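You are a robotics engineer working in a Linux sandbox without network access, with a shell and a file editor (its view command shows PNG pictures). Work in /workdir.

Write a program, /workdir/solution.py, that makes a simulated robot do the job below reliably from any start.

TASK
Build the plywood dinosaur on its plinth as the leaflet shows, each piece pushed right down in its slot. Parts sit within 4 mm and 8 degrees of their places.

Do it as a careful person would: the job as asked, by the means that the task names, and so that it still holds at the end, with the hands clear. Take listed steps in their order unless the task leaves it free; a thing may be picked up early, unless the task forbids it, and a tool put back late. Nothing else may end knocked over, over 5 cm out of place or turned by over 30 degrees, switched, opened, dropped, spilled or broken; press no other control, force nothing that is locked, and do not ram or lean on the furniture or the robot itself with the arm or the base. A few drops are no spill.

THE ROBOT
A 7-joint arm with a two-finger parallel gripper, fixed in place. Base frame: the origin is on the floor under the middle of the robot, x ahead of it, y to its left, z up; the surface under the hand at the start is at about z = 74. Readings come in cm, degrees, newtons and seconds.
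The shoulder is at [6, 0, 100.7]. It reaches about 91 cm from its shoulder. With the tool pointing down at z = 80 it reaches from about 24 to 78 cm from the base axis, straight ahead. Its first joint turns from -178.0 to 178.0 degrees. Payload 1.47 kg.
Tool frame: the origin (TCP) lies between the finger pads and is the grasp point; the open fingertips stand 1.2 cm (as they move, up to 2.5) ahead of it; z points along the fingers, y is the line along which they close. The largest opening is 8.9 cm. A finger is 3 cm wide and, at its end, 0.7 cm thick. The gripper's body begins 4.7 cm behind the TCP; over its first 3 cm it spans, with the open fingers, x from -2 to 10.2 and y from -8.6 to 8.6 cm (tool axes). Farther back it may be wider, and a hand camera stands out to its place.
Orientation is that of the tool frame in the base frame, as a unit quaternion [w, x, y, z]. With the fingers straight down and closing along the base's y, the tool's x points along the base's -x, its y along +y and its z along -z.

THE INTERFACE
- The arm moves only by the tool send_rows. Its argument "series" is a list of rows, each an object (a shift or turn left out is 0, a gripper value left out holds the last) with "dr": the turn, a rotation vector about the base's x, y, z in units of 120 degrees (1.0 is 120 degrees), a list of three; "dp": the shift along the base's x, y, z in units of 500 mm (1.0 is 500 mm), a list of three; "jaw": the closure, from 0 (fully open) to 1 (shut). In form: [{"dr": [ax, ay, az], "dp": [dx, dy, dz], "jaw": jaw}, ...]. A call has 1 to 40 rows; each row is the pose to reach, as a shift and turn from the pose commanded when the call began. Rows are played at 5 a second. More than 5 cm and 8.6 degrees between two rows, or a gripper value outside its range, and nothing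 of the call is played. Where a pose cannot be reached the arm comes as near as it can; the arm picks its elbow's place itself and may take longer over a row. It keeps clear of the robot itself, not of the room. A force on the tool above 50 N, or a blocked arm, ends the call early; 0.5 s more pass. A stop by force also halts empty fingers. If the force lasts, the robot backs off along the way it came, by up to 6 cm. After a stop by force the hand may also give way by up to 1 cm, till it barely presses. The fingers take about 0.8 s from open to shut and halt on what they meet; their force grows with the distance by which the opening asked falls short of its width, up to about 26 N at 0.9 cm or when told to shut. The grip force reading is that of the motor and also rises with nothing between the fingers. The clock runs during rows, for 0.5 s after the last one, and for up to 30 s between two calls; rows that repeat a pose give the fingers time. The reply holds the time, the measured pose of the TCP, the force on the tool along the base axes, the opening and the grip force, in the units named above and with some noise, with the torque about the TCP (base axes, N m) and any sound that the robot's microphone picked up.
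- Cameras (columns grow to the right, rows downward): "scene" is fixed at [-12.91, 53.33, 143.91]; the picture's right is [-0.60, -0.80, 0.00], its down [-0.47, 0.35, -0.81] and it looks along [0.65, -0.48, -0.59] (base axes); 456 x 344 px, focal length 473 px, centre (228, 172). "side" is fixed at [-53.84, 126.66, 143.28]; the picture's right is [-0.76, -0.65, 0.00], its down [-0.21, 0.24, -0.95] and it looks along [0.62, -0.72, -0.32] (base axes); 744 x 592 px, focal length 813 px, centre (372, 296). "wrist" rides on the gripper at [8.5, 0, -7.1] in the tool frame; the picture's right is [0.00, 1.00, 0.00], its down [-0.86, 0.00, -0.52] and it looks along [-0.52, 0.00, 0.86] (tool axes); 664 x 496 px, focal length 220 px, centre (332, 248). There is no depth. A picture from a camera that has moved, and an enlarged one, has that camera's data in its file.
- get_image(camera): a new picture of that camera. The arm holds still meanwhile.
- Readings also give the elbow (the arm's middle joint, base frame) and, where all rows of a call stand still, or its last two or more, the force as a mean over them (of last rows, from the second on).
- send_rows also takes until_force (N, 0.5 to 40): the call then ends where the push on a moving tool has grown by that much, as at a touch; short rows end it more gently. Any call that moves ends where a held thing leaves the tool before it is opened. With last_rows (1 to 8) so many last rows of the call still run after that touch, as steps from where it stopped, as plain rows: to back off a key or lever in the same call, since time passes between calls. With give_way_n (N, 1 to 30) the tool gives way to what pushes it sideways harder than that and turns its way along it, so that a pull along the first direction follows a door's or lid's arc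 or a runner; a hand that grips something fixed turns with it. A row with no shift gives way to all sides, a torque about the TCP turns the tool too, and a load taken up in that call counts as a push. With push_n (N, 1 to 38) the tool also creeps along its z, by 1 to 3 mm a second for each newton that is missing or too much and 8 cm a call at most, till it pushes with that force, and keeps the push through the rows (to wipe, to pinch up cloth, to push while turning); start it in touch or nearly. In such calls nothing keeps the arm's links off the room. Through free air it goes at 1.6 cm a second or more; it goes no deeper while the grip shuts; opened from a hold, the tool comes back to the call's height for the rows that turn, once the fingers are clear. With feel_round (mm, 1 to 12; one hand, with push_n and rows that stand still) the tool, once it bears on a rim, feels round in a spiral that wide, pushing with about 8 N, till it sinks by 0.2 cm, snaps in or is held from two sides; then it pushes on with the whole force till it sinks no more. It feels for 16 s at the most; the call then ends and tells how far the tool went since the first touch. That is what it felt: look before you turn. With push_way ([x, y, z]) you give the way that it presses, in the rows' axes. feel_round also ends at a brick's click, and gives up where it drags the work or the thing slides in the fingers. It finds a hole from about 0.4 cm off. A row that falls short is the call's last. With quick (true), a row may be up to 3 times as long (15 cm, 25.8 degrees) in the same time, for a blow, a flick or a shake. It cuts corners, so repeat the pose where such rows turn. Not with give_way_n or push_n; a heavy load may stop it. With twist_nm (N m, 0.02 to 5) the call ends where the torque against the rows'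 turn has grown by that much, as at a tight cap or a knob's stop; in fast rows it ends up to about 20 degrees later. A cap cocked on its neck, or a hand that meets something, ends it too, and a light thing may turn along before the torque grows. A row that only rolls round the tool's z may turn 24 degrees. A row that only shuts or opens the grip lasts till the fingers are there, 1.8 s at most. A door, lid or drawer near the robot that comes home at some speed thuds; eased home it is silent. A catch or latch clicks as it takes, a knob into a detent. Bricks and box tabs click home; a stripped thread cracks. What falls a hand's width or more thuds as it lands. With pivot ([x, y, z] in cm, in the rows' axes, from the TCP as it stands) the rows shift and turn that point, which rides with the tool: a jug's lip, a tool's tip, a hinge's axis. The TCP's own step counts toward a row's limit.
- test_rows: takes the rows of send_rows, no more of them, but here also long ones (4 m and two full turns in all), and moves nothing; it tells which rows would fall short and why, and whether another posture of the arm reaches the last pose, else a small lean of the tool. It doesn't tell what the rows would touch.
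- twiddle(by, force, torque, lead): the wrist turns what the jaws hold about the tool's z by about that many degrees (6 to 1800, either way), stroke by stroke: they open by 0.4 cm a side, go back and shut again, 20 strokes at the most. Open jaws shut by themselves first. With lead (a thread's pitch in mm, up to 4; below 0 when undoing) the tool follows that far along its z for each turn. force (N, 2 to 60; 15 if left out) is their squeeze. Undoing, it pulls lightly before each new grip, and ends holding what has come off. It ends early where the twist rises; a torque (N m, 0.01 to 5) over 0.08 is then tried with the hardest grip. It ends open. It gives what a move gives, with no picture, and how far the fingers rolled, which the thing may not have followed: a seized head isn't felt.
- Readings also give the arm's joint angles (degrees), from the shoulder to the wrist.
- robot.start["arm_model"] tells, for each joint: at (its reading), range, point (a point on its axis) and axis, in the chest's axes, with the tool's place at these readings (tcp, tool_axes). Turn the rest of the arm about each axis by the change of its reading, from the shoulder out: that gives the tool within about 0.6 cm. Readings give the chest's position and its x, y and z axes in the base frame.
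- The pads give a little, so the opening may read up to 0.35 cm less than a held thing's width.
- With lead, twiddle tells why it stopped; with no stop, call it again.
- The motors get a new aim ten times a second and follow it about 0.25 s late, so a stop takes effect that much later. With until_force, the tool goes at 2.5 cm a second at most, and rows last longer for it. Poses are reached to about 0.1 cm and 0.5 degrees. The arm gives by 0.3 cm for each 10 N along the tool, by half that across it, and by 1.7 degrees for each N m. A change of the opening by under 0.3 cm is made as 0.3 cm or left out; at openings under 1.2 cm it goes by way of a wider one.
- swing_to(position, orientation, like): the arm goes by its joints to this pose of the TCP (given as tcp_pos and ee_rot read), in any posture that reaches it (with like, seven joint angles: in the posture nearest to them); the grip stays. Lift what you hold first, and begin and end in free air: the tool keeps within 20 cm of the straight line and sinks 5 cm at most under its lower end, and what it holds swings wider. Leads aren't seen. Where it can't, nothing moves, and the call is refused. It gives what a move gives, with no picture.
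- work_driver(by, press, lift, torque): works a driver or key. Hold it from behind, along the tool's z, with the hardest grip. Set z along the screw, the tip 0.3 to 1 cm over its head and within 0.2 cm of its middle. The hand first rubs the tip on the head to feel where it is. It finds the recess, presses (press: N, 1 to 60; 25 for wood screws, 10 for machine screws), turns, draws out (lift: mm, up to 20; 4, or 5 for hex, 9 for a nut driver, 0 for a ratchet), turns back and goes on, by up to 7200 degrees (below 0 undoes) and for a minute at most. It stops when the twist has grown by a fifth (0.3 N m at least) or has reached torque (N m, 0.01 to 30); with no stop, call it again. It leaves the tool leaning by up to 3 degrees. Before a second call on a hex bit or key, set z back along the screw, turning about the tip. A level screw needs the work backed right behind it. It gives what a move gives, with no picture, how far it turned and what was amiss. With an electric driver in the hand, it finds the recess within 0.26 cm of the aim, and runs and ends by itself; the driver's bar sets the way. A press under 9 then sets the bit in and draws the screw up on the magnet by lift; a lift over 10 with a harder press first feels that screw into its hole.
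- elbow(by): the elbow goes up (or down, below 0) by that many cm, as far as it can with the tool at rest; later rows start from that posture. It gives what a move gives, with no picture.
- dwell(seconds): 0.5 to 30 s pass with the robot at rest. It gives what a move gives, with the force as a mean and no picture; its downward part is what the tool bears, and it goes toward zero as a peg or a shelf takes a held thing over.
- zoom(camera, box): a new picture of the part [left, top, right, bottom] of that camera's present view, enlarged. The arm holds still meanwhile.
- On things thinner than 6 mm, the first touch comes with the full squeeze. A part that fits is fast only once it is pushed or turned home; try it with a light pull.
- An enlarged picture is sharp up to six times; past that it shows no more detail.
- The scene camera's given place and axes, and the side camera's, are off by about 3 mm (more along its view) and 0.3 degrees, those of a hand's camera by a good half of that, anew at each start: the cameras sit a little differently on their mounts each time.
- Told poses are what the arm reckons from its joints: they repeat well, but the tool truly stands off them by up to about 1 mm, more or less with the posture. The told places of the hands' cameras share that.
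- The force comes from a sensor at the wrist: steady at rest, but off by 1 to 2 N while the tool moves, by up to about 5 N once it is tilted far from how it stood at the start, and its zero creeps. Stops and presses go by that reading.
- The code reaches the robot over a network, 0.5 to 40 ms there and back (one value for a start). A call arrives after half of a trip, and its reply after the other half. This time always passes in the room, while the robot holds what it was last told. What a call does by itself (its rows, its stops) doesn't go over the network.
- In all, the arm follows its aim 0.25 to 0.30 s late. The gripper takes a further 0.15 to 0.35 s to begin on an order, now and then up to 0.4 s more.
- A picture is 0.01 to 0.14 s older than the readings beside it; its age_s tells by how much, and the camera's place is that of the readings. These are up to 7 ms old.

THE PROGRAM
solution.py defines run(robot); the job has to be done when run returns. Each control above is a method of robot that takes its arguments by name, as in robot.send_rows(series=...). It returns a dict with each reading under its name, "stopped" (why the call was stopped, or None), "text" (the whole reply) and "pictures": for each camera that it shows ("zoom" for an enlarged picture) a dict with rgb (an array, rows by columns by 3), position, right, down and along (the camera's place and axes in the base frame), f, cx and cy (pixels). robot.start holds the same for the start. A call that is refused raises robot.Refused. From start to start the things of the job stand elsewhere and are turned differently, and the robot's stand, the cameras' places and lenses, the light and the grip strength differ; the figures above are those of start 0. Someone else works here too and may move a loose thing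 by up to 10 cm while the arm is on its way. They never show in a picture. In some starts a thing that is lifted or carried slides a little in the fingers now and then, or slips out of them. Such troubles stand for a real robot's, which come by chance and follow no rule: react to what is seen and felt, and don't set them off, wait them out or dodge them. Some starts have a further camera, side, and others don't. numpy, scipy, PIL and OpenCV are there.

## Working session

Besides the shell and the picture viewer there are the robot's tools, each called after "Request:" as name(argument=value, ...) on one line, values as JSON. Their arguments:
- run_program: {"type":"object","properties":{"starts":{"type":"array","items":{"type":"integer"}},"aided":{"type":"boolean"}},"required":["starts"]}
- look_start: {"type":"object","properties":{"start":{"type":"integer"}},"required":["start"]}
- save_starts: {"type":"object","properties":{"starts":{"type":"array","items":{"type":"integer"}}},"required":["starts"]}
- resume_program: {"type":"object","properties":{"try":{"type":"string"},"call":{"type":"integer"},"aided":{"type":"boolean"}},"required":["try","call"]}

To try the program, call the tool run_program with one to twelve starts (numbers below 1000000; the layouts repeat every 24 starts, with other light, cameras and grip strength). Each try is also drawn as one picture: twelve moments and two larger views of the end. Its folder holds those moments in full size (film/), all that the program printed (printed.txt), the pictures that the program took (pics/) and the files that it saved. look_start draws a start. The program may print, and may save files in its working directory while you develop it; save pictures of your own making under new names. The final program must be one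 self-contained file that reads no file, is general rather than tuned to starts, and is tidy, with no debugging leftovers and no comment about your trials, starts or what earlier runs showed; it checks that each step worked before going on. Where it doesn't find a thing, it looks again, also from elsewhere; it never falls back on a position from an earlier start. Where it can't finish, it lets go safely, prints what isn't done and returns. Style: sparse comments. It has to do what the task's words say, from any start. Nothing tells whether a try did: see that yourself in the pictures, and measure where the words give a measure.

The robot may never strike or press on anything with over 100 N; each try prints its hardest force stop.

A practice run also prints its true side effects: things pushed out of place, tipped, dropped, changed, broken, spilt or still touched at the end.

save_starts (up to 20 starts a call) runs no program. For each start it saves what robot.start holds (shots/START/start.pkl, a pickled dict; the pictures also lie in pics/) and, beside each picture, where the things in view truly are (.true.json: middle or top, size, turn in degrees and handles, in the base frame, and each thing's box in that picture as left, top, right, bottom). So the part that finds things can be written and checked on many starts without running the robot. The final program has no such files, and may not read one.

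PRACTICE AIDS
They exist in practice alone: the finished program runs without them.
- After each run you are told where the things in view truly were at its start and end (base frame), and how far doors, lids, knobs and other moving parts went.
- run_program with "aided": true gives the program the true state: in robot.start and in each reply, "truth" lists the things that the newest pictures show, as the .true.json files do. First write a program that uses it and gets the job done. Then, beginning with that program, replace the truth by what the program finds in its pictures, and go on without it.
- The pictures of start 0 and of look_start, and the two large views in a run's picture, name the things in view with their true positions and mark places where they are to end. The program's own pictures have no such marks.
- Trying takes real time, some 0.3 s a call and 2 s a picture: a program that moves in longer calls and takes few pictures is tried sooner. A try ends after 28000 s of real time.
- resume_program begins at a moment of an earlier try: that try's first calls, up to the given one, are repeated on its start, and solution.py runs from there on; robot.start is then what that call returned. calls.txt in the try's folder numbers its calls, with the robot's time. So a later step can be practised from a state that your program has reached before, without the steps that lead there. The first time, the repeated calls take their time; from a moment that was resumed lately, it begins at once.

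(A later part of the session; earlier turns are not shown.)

```bash
cd /workdir && cat src/l_job.py
```

```text
# ---------------------------------------------------------------- the job

HOVER = 1.6


class Job(Rescuer):
    def __init__(self, robot):
        super().__init__(robot)
        self.crowded, self.failures = True, 0
        self.gripped, self.source, self.sure = 0.0, None, True

    def look(self, piece, root, frame):
        """Fits a group from close by; tells whether it is where it was thought to be."""
        views = self.eyes.close_up(frame, piece, self.bodies)
        before = self.hold.local, root.world, piece.local
        self.fit(views, root)
        debug('  fit hold', offset(before[0], self.hold.local), 'root', offset(before[1], root.world)[[0, 1, 2, 5]], 'piece', offset(before[2], piece.local), scores(self, views, piece, root), show=(views, self.bodies))
        group = self.family(root)
        return views, match(views[:1], group, self.bodies) > 0.42 or match(views, group, self.bodies) > 0.6

    def take(self, piece, G):
        """Looks at a piece from just above and grips it; tells whether it is between the fingers."""
        arm, root = self.arm, self.root(piece)
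        debug('take', piece.name, apply(G, [0, 0, TIP]), G[:3, 2], arm.polar(piece.world @ G))
        top = apply(piece.world, piece.shape.corners)[:, 2].max()
        rise = top + 2.5 - apply(piece.world @ G, [0, 0, TIP])[2]
        arm.travel(moved(piece.world @ G, rise * UP), self.cruise(piece.world @ G), opening(piece))
        views, there = self.look(piece, root, self.around(piece, 3))
        if not (there and self.shows(views, piece)):
            place = piece.middle
            self.relocate(root)
            self.crowded = True
            if there and not piece.loose and np.linalg.norm(piece.middle - place) < 0.5:
                self.find(piece, place, True)
            return False
        arm.settle()
        arm.line(moved(piece.world @ G, (rise - 1.5) * UP))
        if not arm.line(piece.world @ G, 0.5, until_force=4):
            return False
        arm.grip(0)
        if abs(arm.width - piece.shape.thick) > 0.3:
            arm.grip(opening(piece))
            return False
        return True

    def check_grip(self, piece):
        if abs(self.arm.width - self.gripped) > 0.3 + 0.2 * (self.gripped - piece.shape.thick):
            raise Slip('the %s slipped from the fingers' % piece.name)

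    def lift(self, piece, G):
        arm, self.sure = self.arm, not piece.loose
        self.hold.local = at(z=TIP - 1) @ inv(pose(turn=turn_of(G)))
        piece.parent, piece.local = self.hold, inv(G @ self.hold.local)
        self.gripped, self.source = arm.width, arm.pose
        arm.line(moved(arm.aim, 1.5 * UP), 0.6)
        self.check_grip(piece)
        shift = self.way_out(piece)
        if shift.any():
            debug('WAYOUT', shift)
            arm.line(moved(arm.aim, shift), 0.4, until_force=3)

    def let_go(self, piece):
        self.arm.grip(piece.shape.thick + 1.2)
        self.arm.line(moved(self.arm.aim, 5 * UP), 1.5, rest=1)

    def slide(self, root, shift):
        arm = self.arm
        piece, G = self.handle(root, shift)
        if G is None or not self.take(piece, G):
            return False
        start = arm.pose
        arm.line(moved(arm.aim, shift), 0.4, until_force=14)
        root.local = moved(root.local, (arm.pose - start)[:3, 3] * [1, 1, 0])
        debug('slid', (arm.pose - start)[:3, 3], arm.force)
        self.let_go(piece)
        views = self.eyes.close_up(self.around(root, 2), root, self.bodies)
        search(views, self.family(root), self.bodies, root, (0.8, 0.8, 0, 0, 0, 5), 2.5)
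        self.fit(views, root)
        debug('  now off by', root.middle - self.origins[root], scores(self, views, piece, root), show=(views, self.bodies))
        return True

    def make_room(self):
        """Slides a rack a little where a piece is out of reach or would end up under the dinosaur."""
        self.crowded = False
        for rack in [b for b in self.bodies if b.name in ('rib rack', 'plate rack')]:
            for _ in range(3):
                roots, shift = self.best_shift(rack)
                if not roots or np.linalg.norm(shift) < 0.5:
                    break
                all(self.slide(root, shift) for root in roots)

    def present(self, piece, goal):
        """Shows the held piece's face to a fixed camera, if its hold is in doubt or would be ill seen at the goal."""
        arm, eyes, now = self.arm, self.eyes, self.arm.pose
        radius, bearing, _, roll, _, pitch, _ = arm.polar(goal)
        changes = np.array(list(itertools.product((0, -20, 20), range(-90, 91, 30), (0, -25, 25))))
        poses = [arm.from_polar([min(radius, 52), bearing + b, 0, roll + r, lean, pitch, 0]) for b, r, lean in changes]
        poses = np.array([moved(T, self.cruise(T) * UP) for T in poses] + [goal])
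        worths = []
        for arm.hand.local in poses:
            worths.append(max(eyes.worth(camera, piece, []) for camera in eyes.fixed))
        arm.hand.local = now
        merit = worths[:-1] * (1 - np.abs(changes) @ [0.008, 0.001, 0.005]) * np.isfinite(self.strain(poses[:-1], 0))
        if merit.max() > (1.5 * worths[-1] if self.sure else 0):
            T, before = poses[np.argmax(merit)], self.hold.local
            arm.travel(T, max(self.cruise(), T[2, 3]))
            views = eyes.close_up(self.around(piece, 3), piece, self.bodies)
            self.fit_hold(views)
            debug('  presented', changes[np.argmax(merit)], np.array([merit.max(), worths[-1]]), offset(before, self.hold.local), scores(self, views, piece, piece)[:4], show=(views, self.bodies))

    def home(self, piece, T):
        """The hand's pose that puts the held piece at T."""
        return T @ inv(piece.world) @ self.arm.pose

    def align(self, piece, seat, turn):
        """Brings the held piece just over its slot, and gives the hand's pose with the piece home."""
        arm, root = self.arm, self.root(seat.base.piece)
        hover, unseen = seat.depth + HOVER, 0
        for attempt in range(8):
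            goal = moved(self.home(piece, seat.world @ at(yaw=turn)), hover * UP)
            if np.linalg.norm((goal - arm.pose)[:2, 3]) > 2 or np.linalg.norm(offset(arm.pose, goal)[3:]) > 15:
                arm.travel(goal, self.cruise(goal), radius=39 if piece.name == 'backbone' else None,
                           touch=seat.touch + 1)
            else:
                arm.line(goal, 1.0, rest=1, until_force=seat.touch + 1)
            self.check_grip(piece)
            frame = np.vstack([self.around(piece, 1), apply(seat.world, piece.shape.corners) - UP])
            views, there = self.look(piece, root, frame)
            arm.settle()
            if not there:
                self.relocate(root)
                self.crowded = True
            elif not self.shows(views, piece) and unseen < 2:
                debug('UNSEEN')
                hover, unseen = hover + 1.5, unseen + 1
            else:
                home = self.home(piece, seat.world @ at(yaw=turn))
                error = offset(arm.pose, moved(home, hover * UP))
                if np.linalg.norm(error[:3]) < 0.45 and np.linalg.norm(error[3:]) < 2 + 0.8 * attempt:
                    return home
        raise Misfit('the %s could not be lined up with its slot' % piece.name)

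    def insert(self, home, seat, height):
        """Lowers the piece into its slot from a height, and works it in with small circles where it catches."""
        arm = self.arm
        step, sink = (0.06, 0.15) if seat.delicate else (0.15, 0.3)

        def gap():
            return (arm.pose - home)[2, 3]

        calm = arm.force
        if not arm.line(moved(home, height * UP), 0.3, rest=2, until_force=seat.touch + 1) and gap() > seat.depth:
            return False
        radii, last = [0.14, 0.2, 0.28], np.inf
        for _ in range(7):
            arm.line(moved(arm.aim, -(gap() + (0 if seat.delicate else 0.2)) * UP), step, rest=1,
                     until_force=seat.touch)
            debug('  gap', (arm.pose - home)[:3, 3], arm.force - calm)
            stalled = last - gap() < 0.25
            radii = radii[1:] if stalled else radii
            if gap() < (0.55 if stalled else 0.22) or not radii:
                break
            last, centre = gap(), arm.aim
            turns = np.linspace(0, 1, 25)[1:]
            end = moved(centre, -sink * UP)
            arm.play([moved(centre, apply(at(yaw=1080 * k), [radii[0], 0, -sink * k])) for k in turns] + [end] * 2)
            debug('  wiggled %.2f' % radii[0], (arm.pose - home)[:3, 3], arm.force - calm)
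            arm.line(moved(end, 0.015 * (arm.force - calm)))
        return gap() < 0.55

    def place(self, piece, seat, turn):
        arm = self.arm
        for _ in range(4):
            if piece.name != 'backbone':
                self.present(piece, moved(self.home(piece, seat.world @ at(yaw=turn)), (seat.depth + HOVER) * UP))
            home = self.align(piece, seat, turn)
            if self.insert(home, seat, seat.depth + 0.3):
                piece.put(seat.base.piece, seat.world)
                seat.piece = piece
                return self.let_go(piece)
            debug('NOT IN')
            arm.line(moved(arm.aim, (seat.depth + HOVER - (arm.pose - home)[2, 3]) * UP), 0.5)
            self.sure = False
        raise Misfit('the %s does not go into its slot' % piece.name)

    def amiss(self, views, seats, lax=1.0):
        """Fits the pieces of these seats one by one, and gives the seats where they don't sit or aren't seen."""
        found = []
        for seat in seats:
            seat.piece.local = seat.local
            self.fit_either(views, seat.piece, IN_SLOT, (0, 0, 0, *seat.play, 0), (0.2, 0, 1.3, 0, 5, 0, 0))
            seat.seen = any(self.shows(views, piece) for piece in self.family(seat.piece))
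            debug('  scores', seat.kind, scores(self, views, seat.piece, seat.piece)[:2 * len(views)])
            if not (seat.seen and seat.sits(lax)):
                found.append(seat)
        debug('AMISS' if found else 'seated', [s.kind for s in found], show=(views, self.bodies))
        return found

    def inspect(self, seats, lax):
        """Like amiss, from all round."""
        plinth = self.bodies[0]
        for _ in range(3):
            frame = np.vstack([self.around(seat.piece, 2) for seat in seats])
            views = self.look_round(frame.mean(0), 0, frame)
            self.fit(views, plinth)
            if match(views, self.family(plinth), self.bodies) > 0.45:
                return self.amiss(views, seats, lax)
            self.relocate(plinth)
        raise Trouble('the dinosaur could not be checked')

    def press(self, seat):
        """Grips a piece that stands proud or askew, or one that sits on it, and works it down."""
        debug('PRESS', seat.kind, offset(seat.world, seat.piece.world))
        for piece in self.family(seat.piece):
            G = self.plan(piece, [piece.world], seat.push_x * (piece is seat.piece))[1]
            if G is not None and self.take(piece, G):
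                home = seat.world @ inv(seat.piece.world) @ self.arm.pose
                self.insert(home, seat, max((self.arm.pose - home)[2, 3], 0) + 0.3)
                seat.piece.local = seat.piece.rest = seat.local
                return self.let_go(piece)

    def retrieve(self, piece, place, close=False):
        """Finds a piece that has got away; one that has dropped into a slot of its own is pressed down there."""
        self.find(piece, place, close)
        for seat in self.seats:
            if seat.catch(piece):
                return self.press(seat)

    def mend(self, seats):
        """Looks these seats over and presses down what doesn't sit; a piece that has left its seat is found."""
        for lax in (1.0, 1.15, 1.3, 1.45):
            wrong = self.inspect(seats, lax)
            if not wrong:
                return
            seat = wrong[0]
            debug('MEND', seat.kind, seat.seen)
            if seat.seen:
                self.press(seat)
            elif not self.family(seat.piece)[1:]:
                self.retrieve(seat.piece, seat.piece.middle, True)
            if not seat.piece:
                return
        raise Trouble('the %s does not sit right' % seat.kind)

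    def withdraw(self, width, back):
        self.arm.grip(width)
        self.arm.line(back, 0.5, until_force=4)
        self.arm.line(moved(self.arm.aim, 4 * UP), 1.5)

    def scoop(self, piece, scoop):
        """Gets a loose piece between the pads and lifts it; tells whether that worked."""
        arm, G = self.arm, scoop.pinch.G
        debug('SCOOP', piece.name, scoop.angle, TIP - scoop.pinch.near, G[:3, 2], arm.polar(piece.world @ G @ scoop.ready))
        above = moved(piece.world @ G @ scoop.ready, 2.5 * UP)
        if not (arm.travel(above, self.cruise(above), scoop.width) and self.spot(piece)):
            return False
        arm.settle()
        F = piece.world @ G
        ready = F @ scoop.ready
        arm.line(moved(ready, 0.7 * UP), 0.6, rest=1, until_force=3)
        arm.settle()
        if not arm.line(ready, 0.1, rest=1, until_force=2):
            short = (arm.pose - ready)[2, 3] + 0.1
            debug('  short', short)
            if short > 0.6:
                return False
            F = moved(F, short * UP)
            arm.line(F @ scoop.ready)
        arm.line(F @ scoop.under, 0.2, rest=1, until_force=3)
        arm.grip(0)
        arm.line(F @ scoop.raised, 0.3, rest=1)
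        if abs(arm.width - piece.shape.thick) > 0.3:
            self.withdraw(scoop.width, arm.aim @ at(z=-2.5))
            return False
        self.lift(piece, G)
        return True

    def clasp(self, piece, width, G):
        """Grips a lying piece by its rim with the very fingertips and lifts it; tells whether that worked."""
        arm, wide = self.arm, min(width + 1.4, 8.9)
        debug('CLASP', piece.name, width, G[:3, 3], G[:3, 1], arm.polar(piece.world @ G))
        above = moved(piece.world @ G @ at(z=-2.5), UP)
        if not (arm.travel(above, self.cruise(above), wide) and self.spot(piece)):
            return False
        arm.settle()
        H = piece.world @ G
        arm.line(H @ at(z=-2.5), rest=1)
        arm.settle()
        # The fingertips come forward as they close.
        stroke = finger_tip(width) - finger_tip(wide)
        arm.line(H @ at(z=stroke - piece.shape.thick - 0.3), 0.5, until_force=3)
        arm.line(H @ at(z=stroke + 0.25), 0.1, rest=1, until_force=2)
        deep = offset(H, arm.pose)[2] - stroke
        debug('  deep', deep)
        if deep > -0.4:
            arm.line(H @ at(z=min(deep, 0.15) - 0.08), rest=1)
            arm.grip(0)
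            if abs(arm.width - width) < 0.5 + 0.1 * width:
                self.lift(piece, G)
                return True
        self.withdraw(wide, H @ at(z=-2.5))
        return False

    def set_down(self, home):
        """Lowers the held piece till it touches, with the hand at about home."""
        arm = self.arm
        arm.line(moved(home, 0.6 * UP), 0.4, until_force=3)
        arm.line(moved(home, -0.8 * UP), 0.1, until_force=2)
        debug('  set down', (arm.pose - home)[:3, 3])
        arm.line(moved(arm.aim, 0.04 * UP))

    def carry(self, piece, width, G, T, base=None):
        """Carries a loose piece by its rim to the pose T, by sight if that is on a base's edge;
        tells whether it is there."""
        arm = self.arm
        if not self.clasp(piece, width, G):
            return False
        if base:
            self.set_down(self.align(piece, Seat(piece.name, footing(base), inv(base.world) @ T, 0.2), 0))
        else:
            arm.travel(moved(T @ G, 1.5 * UP), self.cruise(T @ G))
            self.set_down(T @ G)
        self.set_loose(piece, moved(piece.world, (T - piece.world)[2, 3] * UP))
        self.withdraw(min(width + 1.4, 8.9), moved(arm.aim, UP))
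        return self.spot(piece)

    def tip_over(self, piece, home):
        """Lays the pinched piece on its face."""
        arm = self.arm
        debug('TIP', piece.name, arm.polar(home))
        arm.travel(moved(home, 1.5 * UP), self.cruise(home))
        self.set_down(home)
        self.set_loose(piece, piece.world)
        self.withdraw(piece.shape.thick + 1.2, arm.aim @ at(z=-3.5))

    def drag(self, piece, H, shift, presses, runs):
        """Moves a loose piece by about this shift with the closed fingertips."""
        arm, above = self.arm, moved(H, 0.6 * UP) @ at(z=-runs[0])
        debug('DRAG', piece.name, arm.polar(H), shift, presses)
        if not arm.travel(above, self.cruise(above), 0):
            return
        arm.settle()
        if not arm.line(moved(H, 0.6 * presses * UP), 0.4, until_force=3):
            arm.line(above, 0.5)
            return
        if presses:
            self.set_down(H)
            arm.line(moved(arm.aim, -0.16 * UP))
        start = arm.pose
        arrived = arm.line(moved(arm.aim, shift), 0.3, until_force=7)
        debug('  dragged', (arm.pose - start)[:3, 3])
        self.set_loose(piece, moved(piece.world, (arm.pose - start)[:3, 3] * [1, 1, 0]))
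        arm.line(moved(arm.aim, 0.6 * UP), 0.3)
        arm.line(arm.aim @ at(z=-(runs[1] if arrived else max(runs))), 0.5, until_force=5)

    def bring_out(self, piece, whim):
        """Moves a loose piece into the open in any way that it can be had; tells whether it is known to be there."""
        noise = [whim * self.rng.random() + (0 if p.far > TIP + 1.8 else np.inf) for p in pinches(piece.shape)]
        cost, scoop, _ = self.best_scoop(piece, np.array(noise))
        home = self.tipping(piece, scoop.pinch.G) if scoop else None
        carry = self.best_clearing(piece, whim) if home is None or abs(piece.world[2, 1]) > 0.7 else None
        if carry:
            debug('BRING', carry[2][:3, 3])
            return self.carry(piece, *carry)
        if home is None:
            drag = self.best_drag(piece, whim)
            if not drag:
                raise Blocked('the fallen %s cannot be reached where it lies' % piece.name)
            self.drag(piece, *drag)
        elif self.scoop(piece, scoop):
            self.tip_over(piece, home)
        return False

    def rescue(self, piece, seat):
        """Takes one step toward holding a loose piece fit for its seat; gives the turn at the seat once it does.
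        A piece that lies flat is first laid on a base with its edge sticking out, and one that is hemmed in
        or the wrong way up is first brought into the open. Each failure varies the choices more."""
        whim = self.failures
        costs, turns = self.seatable(piece, seat)
        costs += whim * self.rng.random(len(costs))
        cost, scoop, i = self.best_scoop(piece, costs)
        berth = self.best_berth(piece, costs, whim) if cost > 5 and piece.shape.thick < 1 else (np.inf,)
        debug('rescue', cost, berth[0], dump=(self, piece, seat))
        try:
            if berth[0] + 3 < cost:
                known = self.carry(piece, *berth[1:])
            elif not scoop:
                known = self.bring_out(piece, whim)
            elif self.scoop(piece, scoop):
                return turns[i]
            else:
                known = False
        except Slip:
            if self.family(self.hold):
                raise
            known = False
        if not known:
            self.find(piece, piece.middle, True)
            self.failures += 1

    def fetch(self, seat):
        """One try at getting hold of a piece for a seat, fallen ones first: the piece and its turn at the seat."""
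        spares = self.spares(seat)
        for piece in [b for b in spares if b.loose]:
            try:
                return piece, self.rescue(piece, seat)
            except Blocked:
                if len(spares) == 1 and self.failures > 3:
                    raise
                if len(spares) == 1:
                    self.failures += 2
                    self.find(piece, piece.middle, True)
                    return piece, None
        _, piece, G, turn = self.choose(seat)
        if G is None:
            raise Blocked('no grasp suits the %s' % piece.name)
        if not self.take(piece, G):
            return piece, None
        self.lift(piece, G)
        return piece, turn

    def fill(self, seat):
        """Brings a piece to a seat, whatever happens to it on the way, and sees that it sits."""
        self.failures = 0
        for _ in range(30):
            try:
                if self.crowded:
                    self.make_room()
                piece, turn = self.fetch(seat)
                if turn is None:
                    continue
                self.place(piece, seat, turn)
                views, _ = self.look(piece, self.bodies[0], self.around(piece, 2))
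                doubtful = self.amiss(views, [s for s in (seat.base, seat) if s.base])
                return self.mend(doubtful) if doubtful else None
            except Slip:
                debug('SLIPPED', self.arm.pose[:3, 3], self.arm.width)
                self.failures += not self.sure
                for piece in self.family(self.hold):
                    self.retrieve(piece, self.arm.pose[:3, 3])
                if seat.piece:
                    return self.mend([seat])
            except Misfit:
                piece = self.family(self.hold)[0]
                home = self.tipping(piece, inv(piece.world) @ self.arm.pose)
                if home is None or self.failures > 5:
                    raise
                self.failures += 3
                self.tip_over(piece, home)
                self.find(piece, piece.middle, True)
        raise Blocked('the %s could not be picked up' % seat.kind)

    def advance(self):
        """Fills one seat of the leaflet's first unfinished step."""
        empty = [seat for seat in self.seats if seat.piece is None]
        ready = [seat for seat in empty if seat.step == empty[0].step]
        for seat in ready[:-1]:
            debug('=====', seat.kind)
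            with contextlib.suppress(Blocked):
                return self.fill(seat)
        debug('=====', ready[-1].kind)
        self.fill(ready[-1])

    def build(self):
        self.survey()
        for _ in range(2 * len(self.seats)):
            if not all(seat.piece for seat in self.seats):
                self.advance()
                continue
            debug('===== final')
            self.mend(self.seats)
            if all(seat.piece for seat in self.seats):
                return
        raise Trouble('pieces keep coming out')

    def stand_clear(self):
        """Sets down what the hand holds where it came from, and rises."""
        arm = self.arm
        if self.family(self.hold):
            with contextlib.suppress(Trouble, Slip):
                arm.travel(moved(self.source, -UP), self.cruise(self.source))
            arm.grip(arm.width + 1.2)
        arm.line(moved(arm.aim, max(self.cruise() - arm.aim[2, 3], 0) * UP), 2.0)


def run(robot):
    job = Job(robot)
    try:
        job.build()
        print('The dinosaur is built.')
    except (Trouble, Slip, robot.Refused) as trouble:
        debug('TROUBLE', trouble)
        print('Not finished: %s.' % trouble)
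        print('Still to be fitted:', ', '.join(s.kind for s in job.seats if not s.piece) if job.seats else 'all')
    job.stand_clear()
```

```bash
cd /workdir && cat src/ka_rescue.py src/k_plan.py src/i_job.py
```

```text
# ---------------------------------------------------------------- plans for a piece that has fallen

class Scoop:
    """A pinch for which the lower finger first slips under the piece's edge and tips it up by an angle.
    All poses are the hand's, in the frame that it would have if it simply gripped the piece where it lies."""

    def __init__(self, pinch, angle, side, thick):
        self.pinch, self.angle = pinch, angle
        deep, a = TIP - pinch.near, np.radians(angle)
        self.width = thick / np.cos(a) + deep * np.tan(a) + (0.9 if angle else 1.6)
        drop = 0.9 * (self.width - thick) / 2 if angle else 0
        turn = (side * angle, 0, 0)
        self.under = about((0, -side * thick / 2, pinch.near), turn) @ at(y=side * drop)
        self.ready = at(z=-deep * np.cos(a) - 0.6) @ self.under
        self.raised = about((0, -side * thick / 2, pinch.far), turn)


class Rescuer(Planner):
    def seatable(self, piece, seat):
        """For each pinch, the cost of seating the piece with it, and the turn at the seat."""
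        options = pinches(piece.shape)
        poses = np.array([p.G for p in options])
        costs = np.array([p.cost_at(seat) for p in options]) + [
            self.strain(seat.world @ at(yaw=turn) @ poses, 7) for turn in seat.turns]
        there = self.relief([piece])
        for cost, turn in zip(costs, seat.turns):
            i = np.flatnonzero(np.isfinite(cost))
            cost[i[~there.admits(seat.world @ at(yaw=turn) @ poses[i] @ at(z=0.3), piece.shape.thick + 1.2)]] = np.inf
        return costs.min(0), np.array(seat.turns)[costs.argmin(0)]

    def scoopable(self, relief, scoop, frames):
        """The strain of a scoop at each of the frames, infinite where the hand has no room."""
        stages = [frames @ S for S in (scoop.under, scoop.ready, scoop.raised)]
        strain = self.strain(stages[0], 12) + np.where(stages[0][:, 2, 2] < -0.55, 0, np.inf)
        for poses in stages:
            i = np.flatnonzero(np.isfinite(strain))
            strain[i[~relief.admits(poses[i], scoop.width, TIP - 0.15, True)]] = np.inf
        return strain

    def best_scoop(self, piece, costs):
        """The best way to get the piece between the pads from where it lies: cost, scoop, the pinch's number."""
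        options, relief = pinches(piece.shape), self.relief([piece])
        frames = piece.world @ np.array([p.G for p in options])
        slope = np.degrees(np.arcsin(np.abs(frames[:, 2, 1]).clip(0, 1)))
        angles = np.array([0, 15, 25, 35, 45, 52, -15, -25])[:, None]
        steep = -frames[:, 2, 2] * np.cos(np.radians(angles)) + np.abs(frames[:, 2, 1]) * np.sin(np.radians(angles))
        size, upright = np.abs(angles), slope < 40
        totals = (costs + [p.cost for p in options] + size / 30 + np.maximum(size - 35, 0) / 8 + 3 * (1 - steep)
                  + 8 * (upright & (size > 0)))
        totals[(steep < 0.55) | ((angles < 0) & (slope > 10)) | ((size > 25) & (upright | (piece.shape.thick > 1)))] = np.inf
        best = (np.inf, None, 0)
        for k, i in zip(*np.unravel_index(np.argsort(totals, axis=None)[:2500], totals.shape)):
            if totals[k, i] >= best[0]:
                break
            scoop = Scoop(options[i], size[k, 0], np.copysign(1, frames[i, 2, 1] * angles[k, 0]), piece.shape.thick)
            cost = totals[k, i] + self.scoopable(relief, scoop, frames[i:i + 1])[0]
            if cost < best[0]:
                best = (cost, scoop, i)
        return best

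    def berths(self, piece, pinch, side, relief):
        """Places where the piece can lie on a base with the pinch's edge sticking out, ready to be scooped:
        cost, the piece's pose and the base. side tells which finger is the upper one."""
        shape, found = piece.shape, []
        jut = min(pinch.centre - pinch.near - 0.6, 3.4)
        lying = pose((0, 0, shape.thick / 2), (0, 90, 0)) @ at(z=-jut - pinch.near, yaw=side * 90)
        points = apply(inv(pinch.G), shape.face_points(0.3)[:, :3] * [1, 0, 1])
        for base, quarter in itertools.product(self.bases() if jut > 1.15 else [], range(4)):
            depth, length = base.shape.high[:2][::(-1) ** quarter]
            edge = base.world @ at(z=base.shape.high[2], yaw=90 * quarter) @ at(-depth)
            along = np.arange(-(length // 1) + 1, length // 1)
            frames = np.array([edge @ at(y=y) @ lying for y in along])
            strain = np.minimum(*[extra + self.scoopable(relief, Scoop(pinch, angle, side, shape.thick), frames)
                                  for angle, extra in ((35, 0), (45, 1.2))])
            for y, F, cost in zip(along, frames, strain):
                p = apply(at(y=y) @ lying, points)
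                borne = p[(p[:, 0] > 0) & (p[:, 0] < 2 * depth) & (np.abs(p[:, 1]) < length), :2]
                if np.isfinite(cost) and len(borne) > 9 and relief.clears(F[None], points, self.floor)[0]:
                    hull = cv2.convexHull(np.float32(borne))
                    margin = cv2.pointPolygonTest(hull, tuple(p.mean(0)[:2]), True)
                    if margin > 0.3 and borne[:, 0].max() > p[:, 0].max() - 0.7:
                        lean = F[:3, 2] @ unit((F[:3, 3] - self.arm.shoulder) * [1, 1, 0])
                        found.append((cost - 0.5 * lean + 0.3 / margin + 0.03 * abs(y), F @ inv(pinch.G), base))
        return found

    def claspable(self, relief, hands, width):
        """The strain of a clasp at each of the hand's poses, infinite where it has no room."""
        strain = self.strain(hands, 11) + np.where(hands[:, 2, 2] < -0.6, 0, np.inf)
        for poses in (hands, hands @ at(z=-2.5)):
            i = np.flatnonzero(np.isfinite(strain))
            strain[i[~relief.admits(poses[i], min(width + 1.4, 8.9), finger_tip(width) - 0.55, True)]] = np.inf
        return strain

    def holds(self, piece, relief, whim):
        """The clasps that suit a piece where it lies, cheapest first: cost, width, grasp."""
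        found = [(cost + whim * self.rng.random() + self.claspable(relief, piece.world @ G[None], width)[0], width, G)
                 for cost, width, both in clasps(piece.shape) for G in [both[int(piece.world[2, 1] < 0)]]]
        return sorted([h for h in found if np.isfinite(h[0])], key=lambda h: h[0])

    def best_carry(self, relief, holds, places, costs, limit=np.inf):
        """The cheapest pair of a clasp and a place, if any is under the limit: cost, width, grasp, place's number."""
        best = None
        for cost, width, G in holds:
            if len(places) and cost + min(costs) < limit:
                totals = cost + self.claspable(relief, np.array(places) @ G, width) + costs
                if totals.min() < limit:
                    limit = totals.min()
                    best = (limit, width, G, np.argmin(totals))
        return best

    def best_berth(self, piece, costs, whim):
        """The best way to carry a lying piece by its rim to a berth: cost, width, grasp, the piece's pose, base."""
        relief, options = self.relief([piece]), pinches(piece.shape)
        holds = self.holds(piece, relief, whim)
        costs = costs + [p.cost if p.near > 1 else np.inf for p in options]
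        best = (np.inf,)
        for k in np.argsort(costs)[:200]:
            if not holds or costs[k] + holds[0][0] + 0.5 >= best[0]:
                break
            berths = self.berths(piece, options[k], np.sign(piece.world[2, 1] * options[k].G[1, 1]), relief)
            carry = self.best_carry(relief, holds, [b[1] for b in berths], [costs[k] + b[0] for b in berths], best[0])
            if carry:
                best = carry[:3] + berths[carry[3]][1:]
        return best

    def clearings(self, piece, relief, attitudes):
        """Poses among the bases where a piece can be set down in one of some attitudes with room round it,
        and their costs."""
        square = np.ones((17, 17), np.uint8)
        even = cv2.dilate(relief.fine, square) - cv2.erode(relief.fine, square) < 0.1
        room = np.where(relief.fine < self.floor + 0.3, relief.room(self.floor + 0.3), relief.room(self.floor + 2.3))
        i, j = 8 * np.array(np.nonzero((even & (room > 2))[::8, ::8]))
        spots = np.c_[relief.corner + relief.CELL * np.c_[i, j], relief.fine[i, j]]
        out = (spots - self.arm.shoulder) * [1, 1, 0]
        prices = 30 / (room[i, j].clip(0, 12) + 1) + np.abs(np.linalg.norm(out, axis=1) - 50) / 6
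        prices[~self.within(spots, -2)] = np.inf
        poses, costs = [], []
        points = piece.shape.face_points(0.4)[:, :3]
        for R in attitudes:
            p = apply(R, points)
            rest = at(*-p.mean(0)[:2], -p[:, 2].min()) @ R
            for k, yaw in itertools.product(np.argsort(prices)[:40], range(0, 360, 30)):
                poses.append(at(*spots[k], yaw) @ rest)
                costs.append(prices[k] + 0.7 * poses[-1][:3, 2] @ unit(out[k]))
        poses = np.array(poses)
        return poses, np.where(relief.under(moved(poses, 0.15 * UP), points, relief.near), costs, np.inf)

    def best_clearing(self, piece, whim):
        """The best way to carry a lying piece by its rim into the open, if any: width, grasp, the piece's pose.
        A piece that is thick enough is stood up there."""
        relief = self.relief([piece])
        holds, thick = self.holds(piece, relief, whim), piece.shape.thick > 1
        flat = pose(turn=(90 * np.sign(piece.world[2, 1]), 0, 0))
        for R in [np.eye(4)] * thick + [flat]:
            places, costs = self.clearings(piece, relief, [R])
            if thick and R is flat:
                uprights = [(width, G) for _, width, both in clasps(piece.shape)
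                            for G in [both[int(piece.world[2, 1] < 0)]] if G[2, 2] < -0.6]
                costs += np.min([self.claspable(relief, places @ G, width) for width, G in uprights], 0).clip(0, 9)
            carry = self.best_carry(relief, holds, places, costs + whim * self.rng.random(len(costs)))
            if carry:
                return carry[1], carry[2], places[carry[3]]

    def tipping(self, piece, G):
        """The hand's pose in the open from which a pinched piece sinks onto its face when let go, if any."""
        relief = self.relief([piece])
        places, costs = self.clearings(piece, relief, [pose(turn=(a, 0, 0)) @ DOWN @ inv(G) for a in (42, -42)])
        hands = places @ G
        best = cheapest(costs + self.strain(hands, 11), lambda i: relief.admits(hands[i], piece.shape.thick + 1.2))
        return hands[best] if best else None

    def drag_gains(self, piece, shifts, cave):
        """How much nearer to the open each shift would bring a piece; nothing where its way is barred.
        One that stands upright always gains a little, as it falls over."""
        points = apply(piece.world, piece.shape.face_points(0.5)[:, :3])
        low, centre = points[:, 2].min(), points.mean(0)
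        crowd = sum(cv2.GaussianBlur(np.clip(cave.fine - base, 0, top), (0, 0), wide / cave.CELL)
                    for base, top, wide in ((self.floor + 2, 12, 5), (low, 2, 2)))
        gains = crowd[cave.cells(centre)] - crowd[cave.cells(centre + shifts)]
        gains = np.maximum(gains, 0.05 * (abs(piece.world[2, 1]) < 0.5))
        way = points + 0.3 * UP + shifts[:, None, None] * np.array([0.25, 0.5, 0.75, 1])[:, None, None]
        return gains * (cave.free(way, cave.fine).mean(2).min(1) > 0.94) * self.within(centre + shifts, 5)

    def run_ups(self, relief, cave, hands):
        """How far behind each pose the shut hand has to come down to go forward to it; infinite where it can't."""
        runs, i = np.full(len(hands), np.inf), np.flatnonzero(np.isfinite(self.strain(hands, 0)))
        for back in np.arange(0, 7.6, 1.5):
            poses = moved(hands[i], 0.6 * (back > 0) * UP) @ at(z=-back)
            free = cave.admits(poses, 0)
            i, poses = i[free], poses[free]
            out = relief.admits(poses, 0) & np.isfinite(self.strain(poses, 7)) & (back > 0)
            runs[i[out]], i = back, i[~out]
        return runs

    def best_drag(self, piece, whim):
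        """The best way to get a piece nearer to the open with the closed fingertips, if any. They press on it,
        or push where it stands upright. Gives the hand's pose at the touch, the shift, whether they press,
        and the run-ups before and after."""
        relief, T = self.relief([piece]), piece.world
        cave = Cave([b for b in self.bodies if b is not piece], self.bases(), piece.middle, self.floor)
        p = piece.shape.face_points(0.4)
        points, normals = apply(T, p[:, :3]), p[:, 3:] @ T[:3, :3].T
        shifts = np.array([apply(at(yaw=a), [r, 0, 0]) for r in (1, 2, 4, 8) for a in range(0, 360, 20)])
        gains = self.drag_gains(piece, shifts, cave)
        high = points[:, 2] > points[:, 2].min() + 1.5
        touched = self.rng.permutation(np.flatnonzero((normals[:, 2] > 0.7) | ((normals[:, 2] > -0.3) & high)))[:80]
        tips = np.array([at(yaw=a) @ pose(turn=(0, lean, 0)) @ at(*edge, yaw=roll) @ DOWN @ at(z=-TIP)
                         for a in range(0, 360, 20) for lean in (0, 15, 27, 38, 48, 58) for roll in range(0, 360, 90)
                         for edge in [(-(0.7 if roll % 180 else 1.6) * (lean > 0), 0, 0)]])
        i, j = [k.ravel() for k in np.meshgrid(touched, np.arange(len(tips)))]
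        presses = normals[i, 2] > 0.7
        hands = moved(tips[j], points[i] + normals[i] * ~presses[:, None])
        runs = np.concatenate([self.run_ups(relief, cave, part) for part in np.array_split(hands, 20)])
        i, presses, hands, runs = [a[np.isfinite(runs)] for a in (i, presses, hands, runs)]
        lever, ways = (points[i] - points.mean(0))[:, None] * [1, 1, 0], unit(shifts)
        costs = ((self.strain(hands, 0) + 8 * (1 + hands[:, 2, 2]))[:, None]
                 + np.abs(np.cross(lever, ways)[..., 2]) - 0.5 * np.sum(lever * ways, 2)
                 + np.where(gains > 0.03, 1 / np.maximum(gains, 0.03), np.inf))
        level = cave.ground[cave.cells(points[i, None] + shifts)] > cave.ground[cave.cells(points[i, None])] - 0.5
        costs[~np.where(presses[:, None], level, normals[i] @ shifts.T < -0.9)] = np.inf

        def test(h, s):
            way = [cave.admits(moved(hands[h], part * shifts[s]), 0) for part in (0.2, 0.4, 0.6, 0.8)]
            return np.all(way, 0) & np.isfinite(self.run_ups(relief, cave, moved(hands[h], shifts[s])))

        best = cheapest(costs + whim * self.rng.random(costs.shape), test)
        debug('drags', len(i), int((gains > 0.03).sum()), best and (costs[best], gains[best[1]]))
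        if best:
            H, shift = hands[best[0]], shifts[best[1]]
            return H, shift, presses[best[0]], self.run_ups(relief, cave, np.array([H, moved(H, shift)]))


# ---------------------------------------------------------------- thinking ahead

LEEWAY = 4.2
AWKWARD = 6.0


def opening(piece):
    return piece.shape.thick + 2.0


class Planner(Scene):
    def relief(self, without):
        return Relief([b for b in self.bodies if not set(without) & set(b.chain())], self.bodies[0].middle, self.floor)

    def strain(self, poses, rise):
        """The arm's strain; infinite, too, where the wrist would leave the kit's space, which is known to be free."""
        leaflet = [apply(b.world, b.shape.corners)[:, :2] for b in self.bodies if b.name == 'leaflet']
        free = self.within(poses[:, :3, 3] - WRIST_BACK * poses[:, :3, 2], 5, [self.arm.shoulder[:2], *leaflet])
        inward = -np.sum(poses[:, :2, 2] * unit(poses[:, :2, 3] - self.arm.shoulder[:2]), 1)
        return np.where(free, self.arm.strain(poses, rise) + 4 * np.maximum(inward - 0.17, 0), np.inf)

    def plan(self, piece, goals, push_x=0.0, moving=None):
        """The cheapest grasp that suits the piece's place and one of the goals: cost, grasp, goal's number."""
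        costs, poses = grasps(piece.shape, push_x)
        costs = costs + self.strain(piece.world @ poses, 9.5) / 2
        totals = np.array([costs + self.strain(T @ poses, 7) for T in goals])
        here = Relief([b for b in self.bodies if b is not piece], piece.middle, self.floor)
        there = self.relief([moving or piece])

        def test(k, i):
            free = here.admits(piece.world @ poses[i], opening(piece))
            free[free] = there.admits(np.array(goals)[k[free]] @ poses[i[free]], piece.shape.thick + 1.2)
            return free

        best = cheapest(totals, test)
        return (totals[best], poses[best[1]], best[0]) if best else (np.inf, None, 0)

    def overhung(self, piece):
        """Whether something stands in the way of lifting the piece straight up."""
        relief = self.relief([self.root(piece)])
        return not relief.clears(piece.world[None], piece.shape.face_points(0.4)[:, :3], self.floor + 2.3)[0]

    def way_out(self, piece):
        """The shortest level shift after which the held piece can rise freely."""
        shifts = np.array([at(*apply(at(yaw=a), [r / 2, 0, 0])) for r in range(13) for a in range(0, 360, 20)])
        relief = self.relief([piece])
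        free = relief.clears(shifts @ piece.world, piece.shape.face_points(0.4)[:, :3], self.floor + 2.3)
        free[1:] &= relief.admits(shifts[1:] @ self.arm.pose, self.arm.width, finger_tip(self.arm.width))
        return shifts[np.argmax(free), :3, 3]

    def spares(self, seat):
        return [b for b in self.bodies if b.name == seat.kind and all(s.piece is not b for s in self.seats)]

    def choose(self, seat):
        """The piece that is easiest to bring to a seat: cost, piece, grasp and the turn at the seat."""
        options = []
        for piece in [seat.piece] if seat.piece else self.spares(seat):
            goals = [seat.world @ at(yaw=turn) for turn in seat.turns]
            cost, G, k = (np.inf, None, 0) if piece.loose else self.plan(piece, goals, seat.push_x)
            options.append((cost + 10 * self.overhung(piece), piece, G, seat.turns[k]))
        return min(options, key=lambda o: o[0])

    def rehearse(self, rack):
        """Builds the rest in thought; gives the cost of the most awkward grasp at this rack."""
        saved = [(b, b.parent, b.local) for b in self.bodies]
        empty = [seat for seat in self.seats if seat.piece is None]
        worst = 0.0
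        for seat in empty:
            piece = self.spares(seat)[0]
            if self.root(piece) is rack:
                cost, piece = self.choose(seat)[:2]
                worst = max(worst, min(cost, 20))
            seat.piece, piece.parent, piece.local = piece, seat.base.piece, seat.local
        for seat in empty:
            seat.piece = None
        for body, parent, local in saved:
            body.parent, body.local = parent, local
        return worst

    def free_to_slide(self, roots, shift):
        points = np.vstack([apply(b.world, b.shape.face_points(0.5)[:, :3]) for r in roots for b in self.family(r)])
        steps = np.array([at(*shift * k) for k in (0.5, 1)])
        return self.relief(roots).clears(steps, points, self.floor + 0.1).all()

    def best_shift(self, rack):
        """What to slide and by how much, within the rack's leeway, so that all its pieces can be had."""
        best = (self.rehearse(rack) - 0.7, [], None)
        debug('rehearsed', rack.name, '%.1f' % (best[0] + 0.7))
        if best[0] < AWKWARD - 0.7:
            return best[1:]
        head = [b for b in self.bodies if b.name == 'head' and b.parent is self.table]
        inward = heading(self.arm.shoulder - rack.middle)
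        aside = rack.middle - self.bodies[0].middle
        before = rack.local
        for far, angle in itertools.product((LEEWAY, 0.7 * LEEWAY), sorted(range(-100, 101, 20), key=abs)):
            shift = (self.origins[rack] - rack.middle + apply(at(yaw=inward + angle), [far, 0, 0])) * [1, 1, 0]
            roots = [rack] if self.free_to_slide([rack], shift) else head + [rack]
            if best[0] < 4.5 or (abs(angle) > 50 and shift @ aside < 0) or not self.free_to_slide(roots, shift):
                continue
            rack.local = moved(before, shift)
            cost = self.rehearse(rack) + 0.5 * (len(roots) - 1)
            rack.local = before
            if cost < best[0]:
                best = (cost, roots, shift)
        debug('best shift', '%.1f' % best[0], [r.name for r in best[1]], best[2])
        return best[1:]

    def handle(self, root, shift):
        """The piece and grasp by which a group is best slid."""
        options = []
        for piece in self.family(root)[1:] or [root]:
            cost, G, _ = self.plan(piece, [moved(piece.world, shift)], moving=root)
            lever = abs(np.cross(piece.middle - root.middle, unit(shift))[2])
            options.append((cost + 0.3 * lever + 20 * self.overhung(piece), piece, G))
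        return min(options, key=lambda o: o[0])[1:]


# ---------------------------------------------------------------- the leaflet

FOOT = 0.8
STEPS = [('wide leg', 'narrow leg', 'fern'), ('backbone',), ('head',), ('small rib', 'large rib'),
         ('yellow plate', 'orange plate'), ('tail spikes',)]


class Seat:
    """A piece's place on its base, how far it slides in, and where along it a push is borne."""

    def __init__(self, kind, base, local, depth, push_x=0.0):
        self.kind, self.base, self.local, self.depth, self.push_x = kind, base, local, depth, push_x
        self.piece, self.seen = None, False
        self.step = next((i for i, kinds in enumerate(STEPS) if kind in kinds), None)
        self.turns = (0,) if kind in ('backbone', 'head') else (0, 180)
        # A firm push on the neck or the tail would tip the backbone out of its legs.
        self.delicate = kind in ('head', 'tail spikes')
        self.touch = 1.0 if self.delicate else 3.0
        self.play = (1, 0.3, 0.3) if kind == 'backbone' else (2.5, 2.5, 2.5)

    @property
    def world(self):
        return self.base.piece.world @ self.local

    def sits(self, lax=1.0):
        D, middle = inv(self.world) @ self.piece.world, self.piece.shape.middle
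        far, turn = np.linalg.norm(apply(D, middle) - middle), np.linalg.norm(turn_of(D))
        debug('  check', self.kind, np.array([far, turn]))
        return far < 0.27 * lax and turn < lax * (1.2 if self.kind == 'backbone' else 5.5)

    def catch(self, piece):
        """Takes on a fallen piece of its kind that stands in its slot; tells whether it does."""
        if piece.name == self.kind and not self.piece and self.base.piece:
            for T in [piece.world @ at(yaw=turn) for turn in self.turns]:
                error = offset(self.world, T)
                if np.hypot(*error[:2]) < 0.8 and error[2] < self.depth - 0.3 and np.linalg.norm(error[3:]) < 25:
                    piece.put(self.base.piece, T)
                    self.piece = piece
                    return True
        return False


def footing(base):
    seat = Seat(base.name, None, None, 0)
    seat.piece = base
    return seat


def seating(plinth):
    ground = footing(plinth)
    seats = [Seat('wide leg', ground, at(5, 0, FOOT, 90), 2 - FOOT),
             Seat('narrow leg', ground, at(-10, 0, FOOT, 90), 2 - FOOT),
             Seat('fern', ground, at(11.8, -4.2, FOOT), 2 - FOOT)]
    bone = Seat('backbone', ground, at(-2.5, 0, FOOT + 5), 3.1, 1.0)
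    ribs = [Seat(kind, bone, at(x, 0, z, 90), 3.2) for kind, x, z in (
        ('small rib', -5, 1.5), ('large rib', 0, 1.8), ('large rib', 5, 2.2), ('small rib', 10, 2.6))]
    plates = [Seat(kind, rib, at(x, 0, z, 90), 2.3) for rib in ribs for x in (-1.8, 1.8)
              for kind, z in [('yellow plate', 4.7) if rib.kind == 'small rib' else ('orange plate', 6.1)]]
    spikes = [Seat('tail spikes', bone, at(x, 0, z, 90), 2.1) for x, z in ((17, 4.0), (21.2, 3.8))]
    return seats + [bone, Seat('head', bone, at(-15, 0, 3.3), 1.3, -0.2)] + ribs + plates + spikes
```

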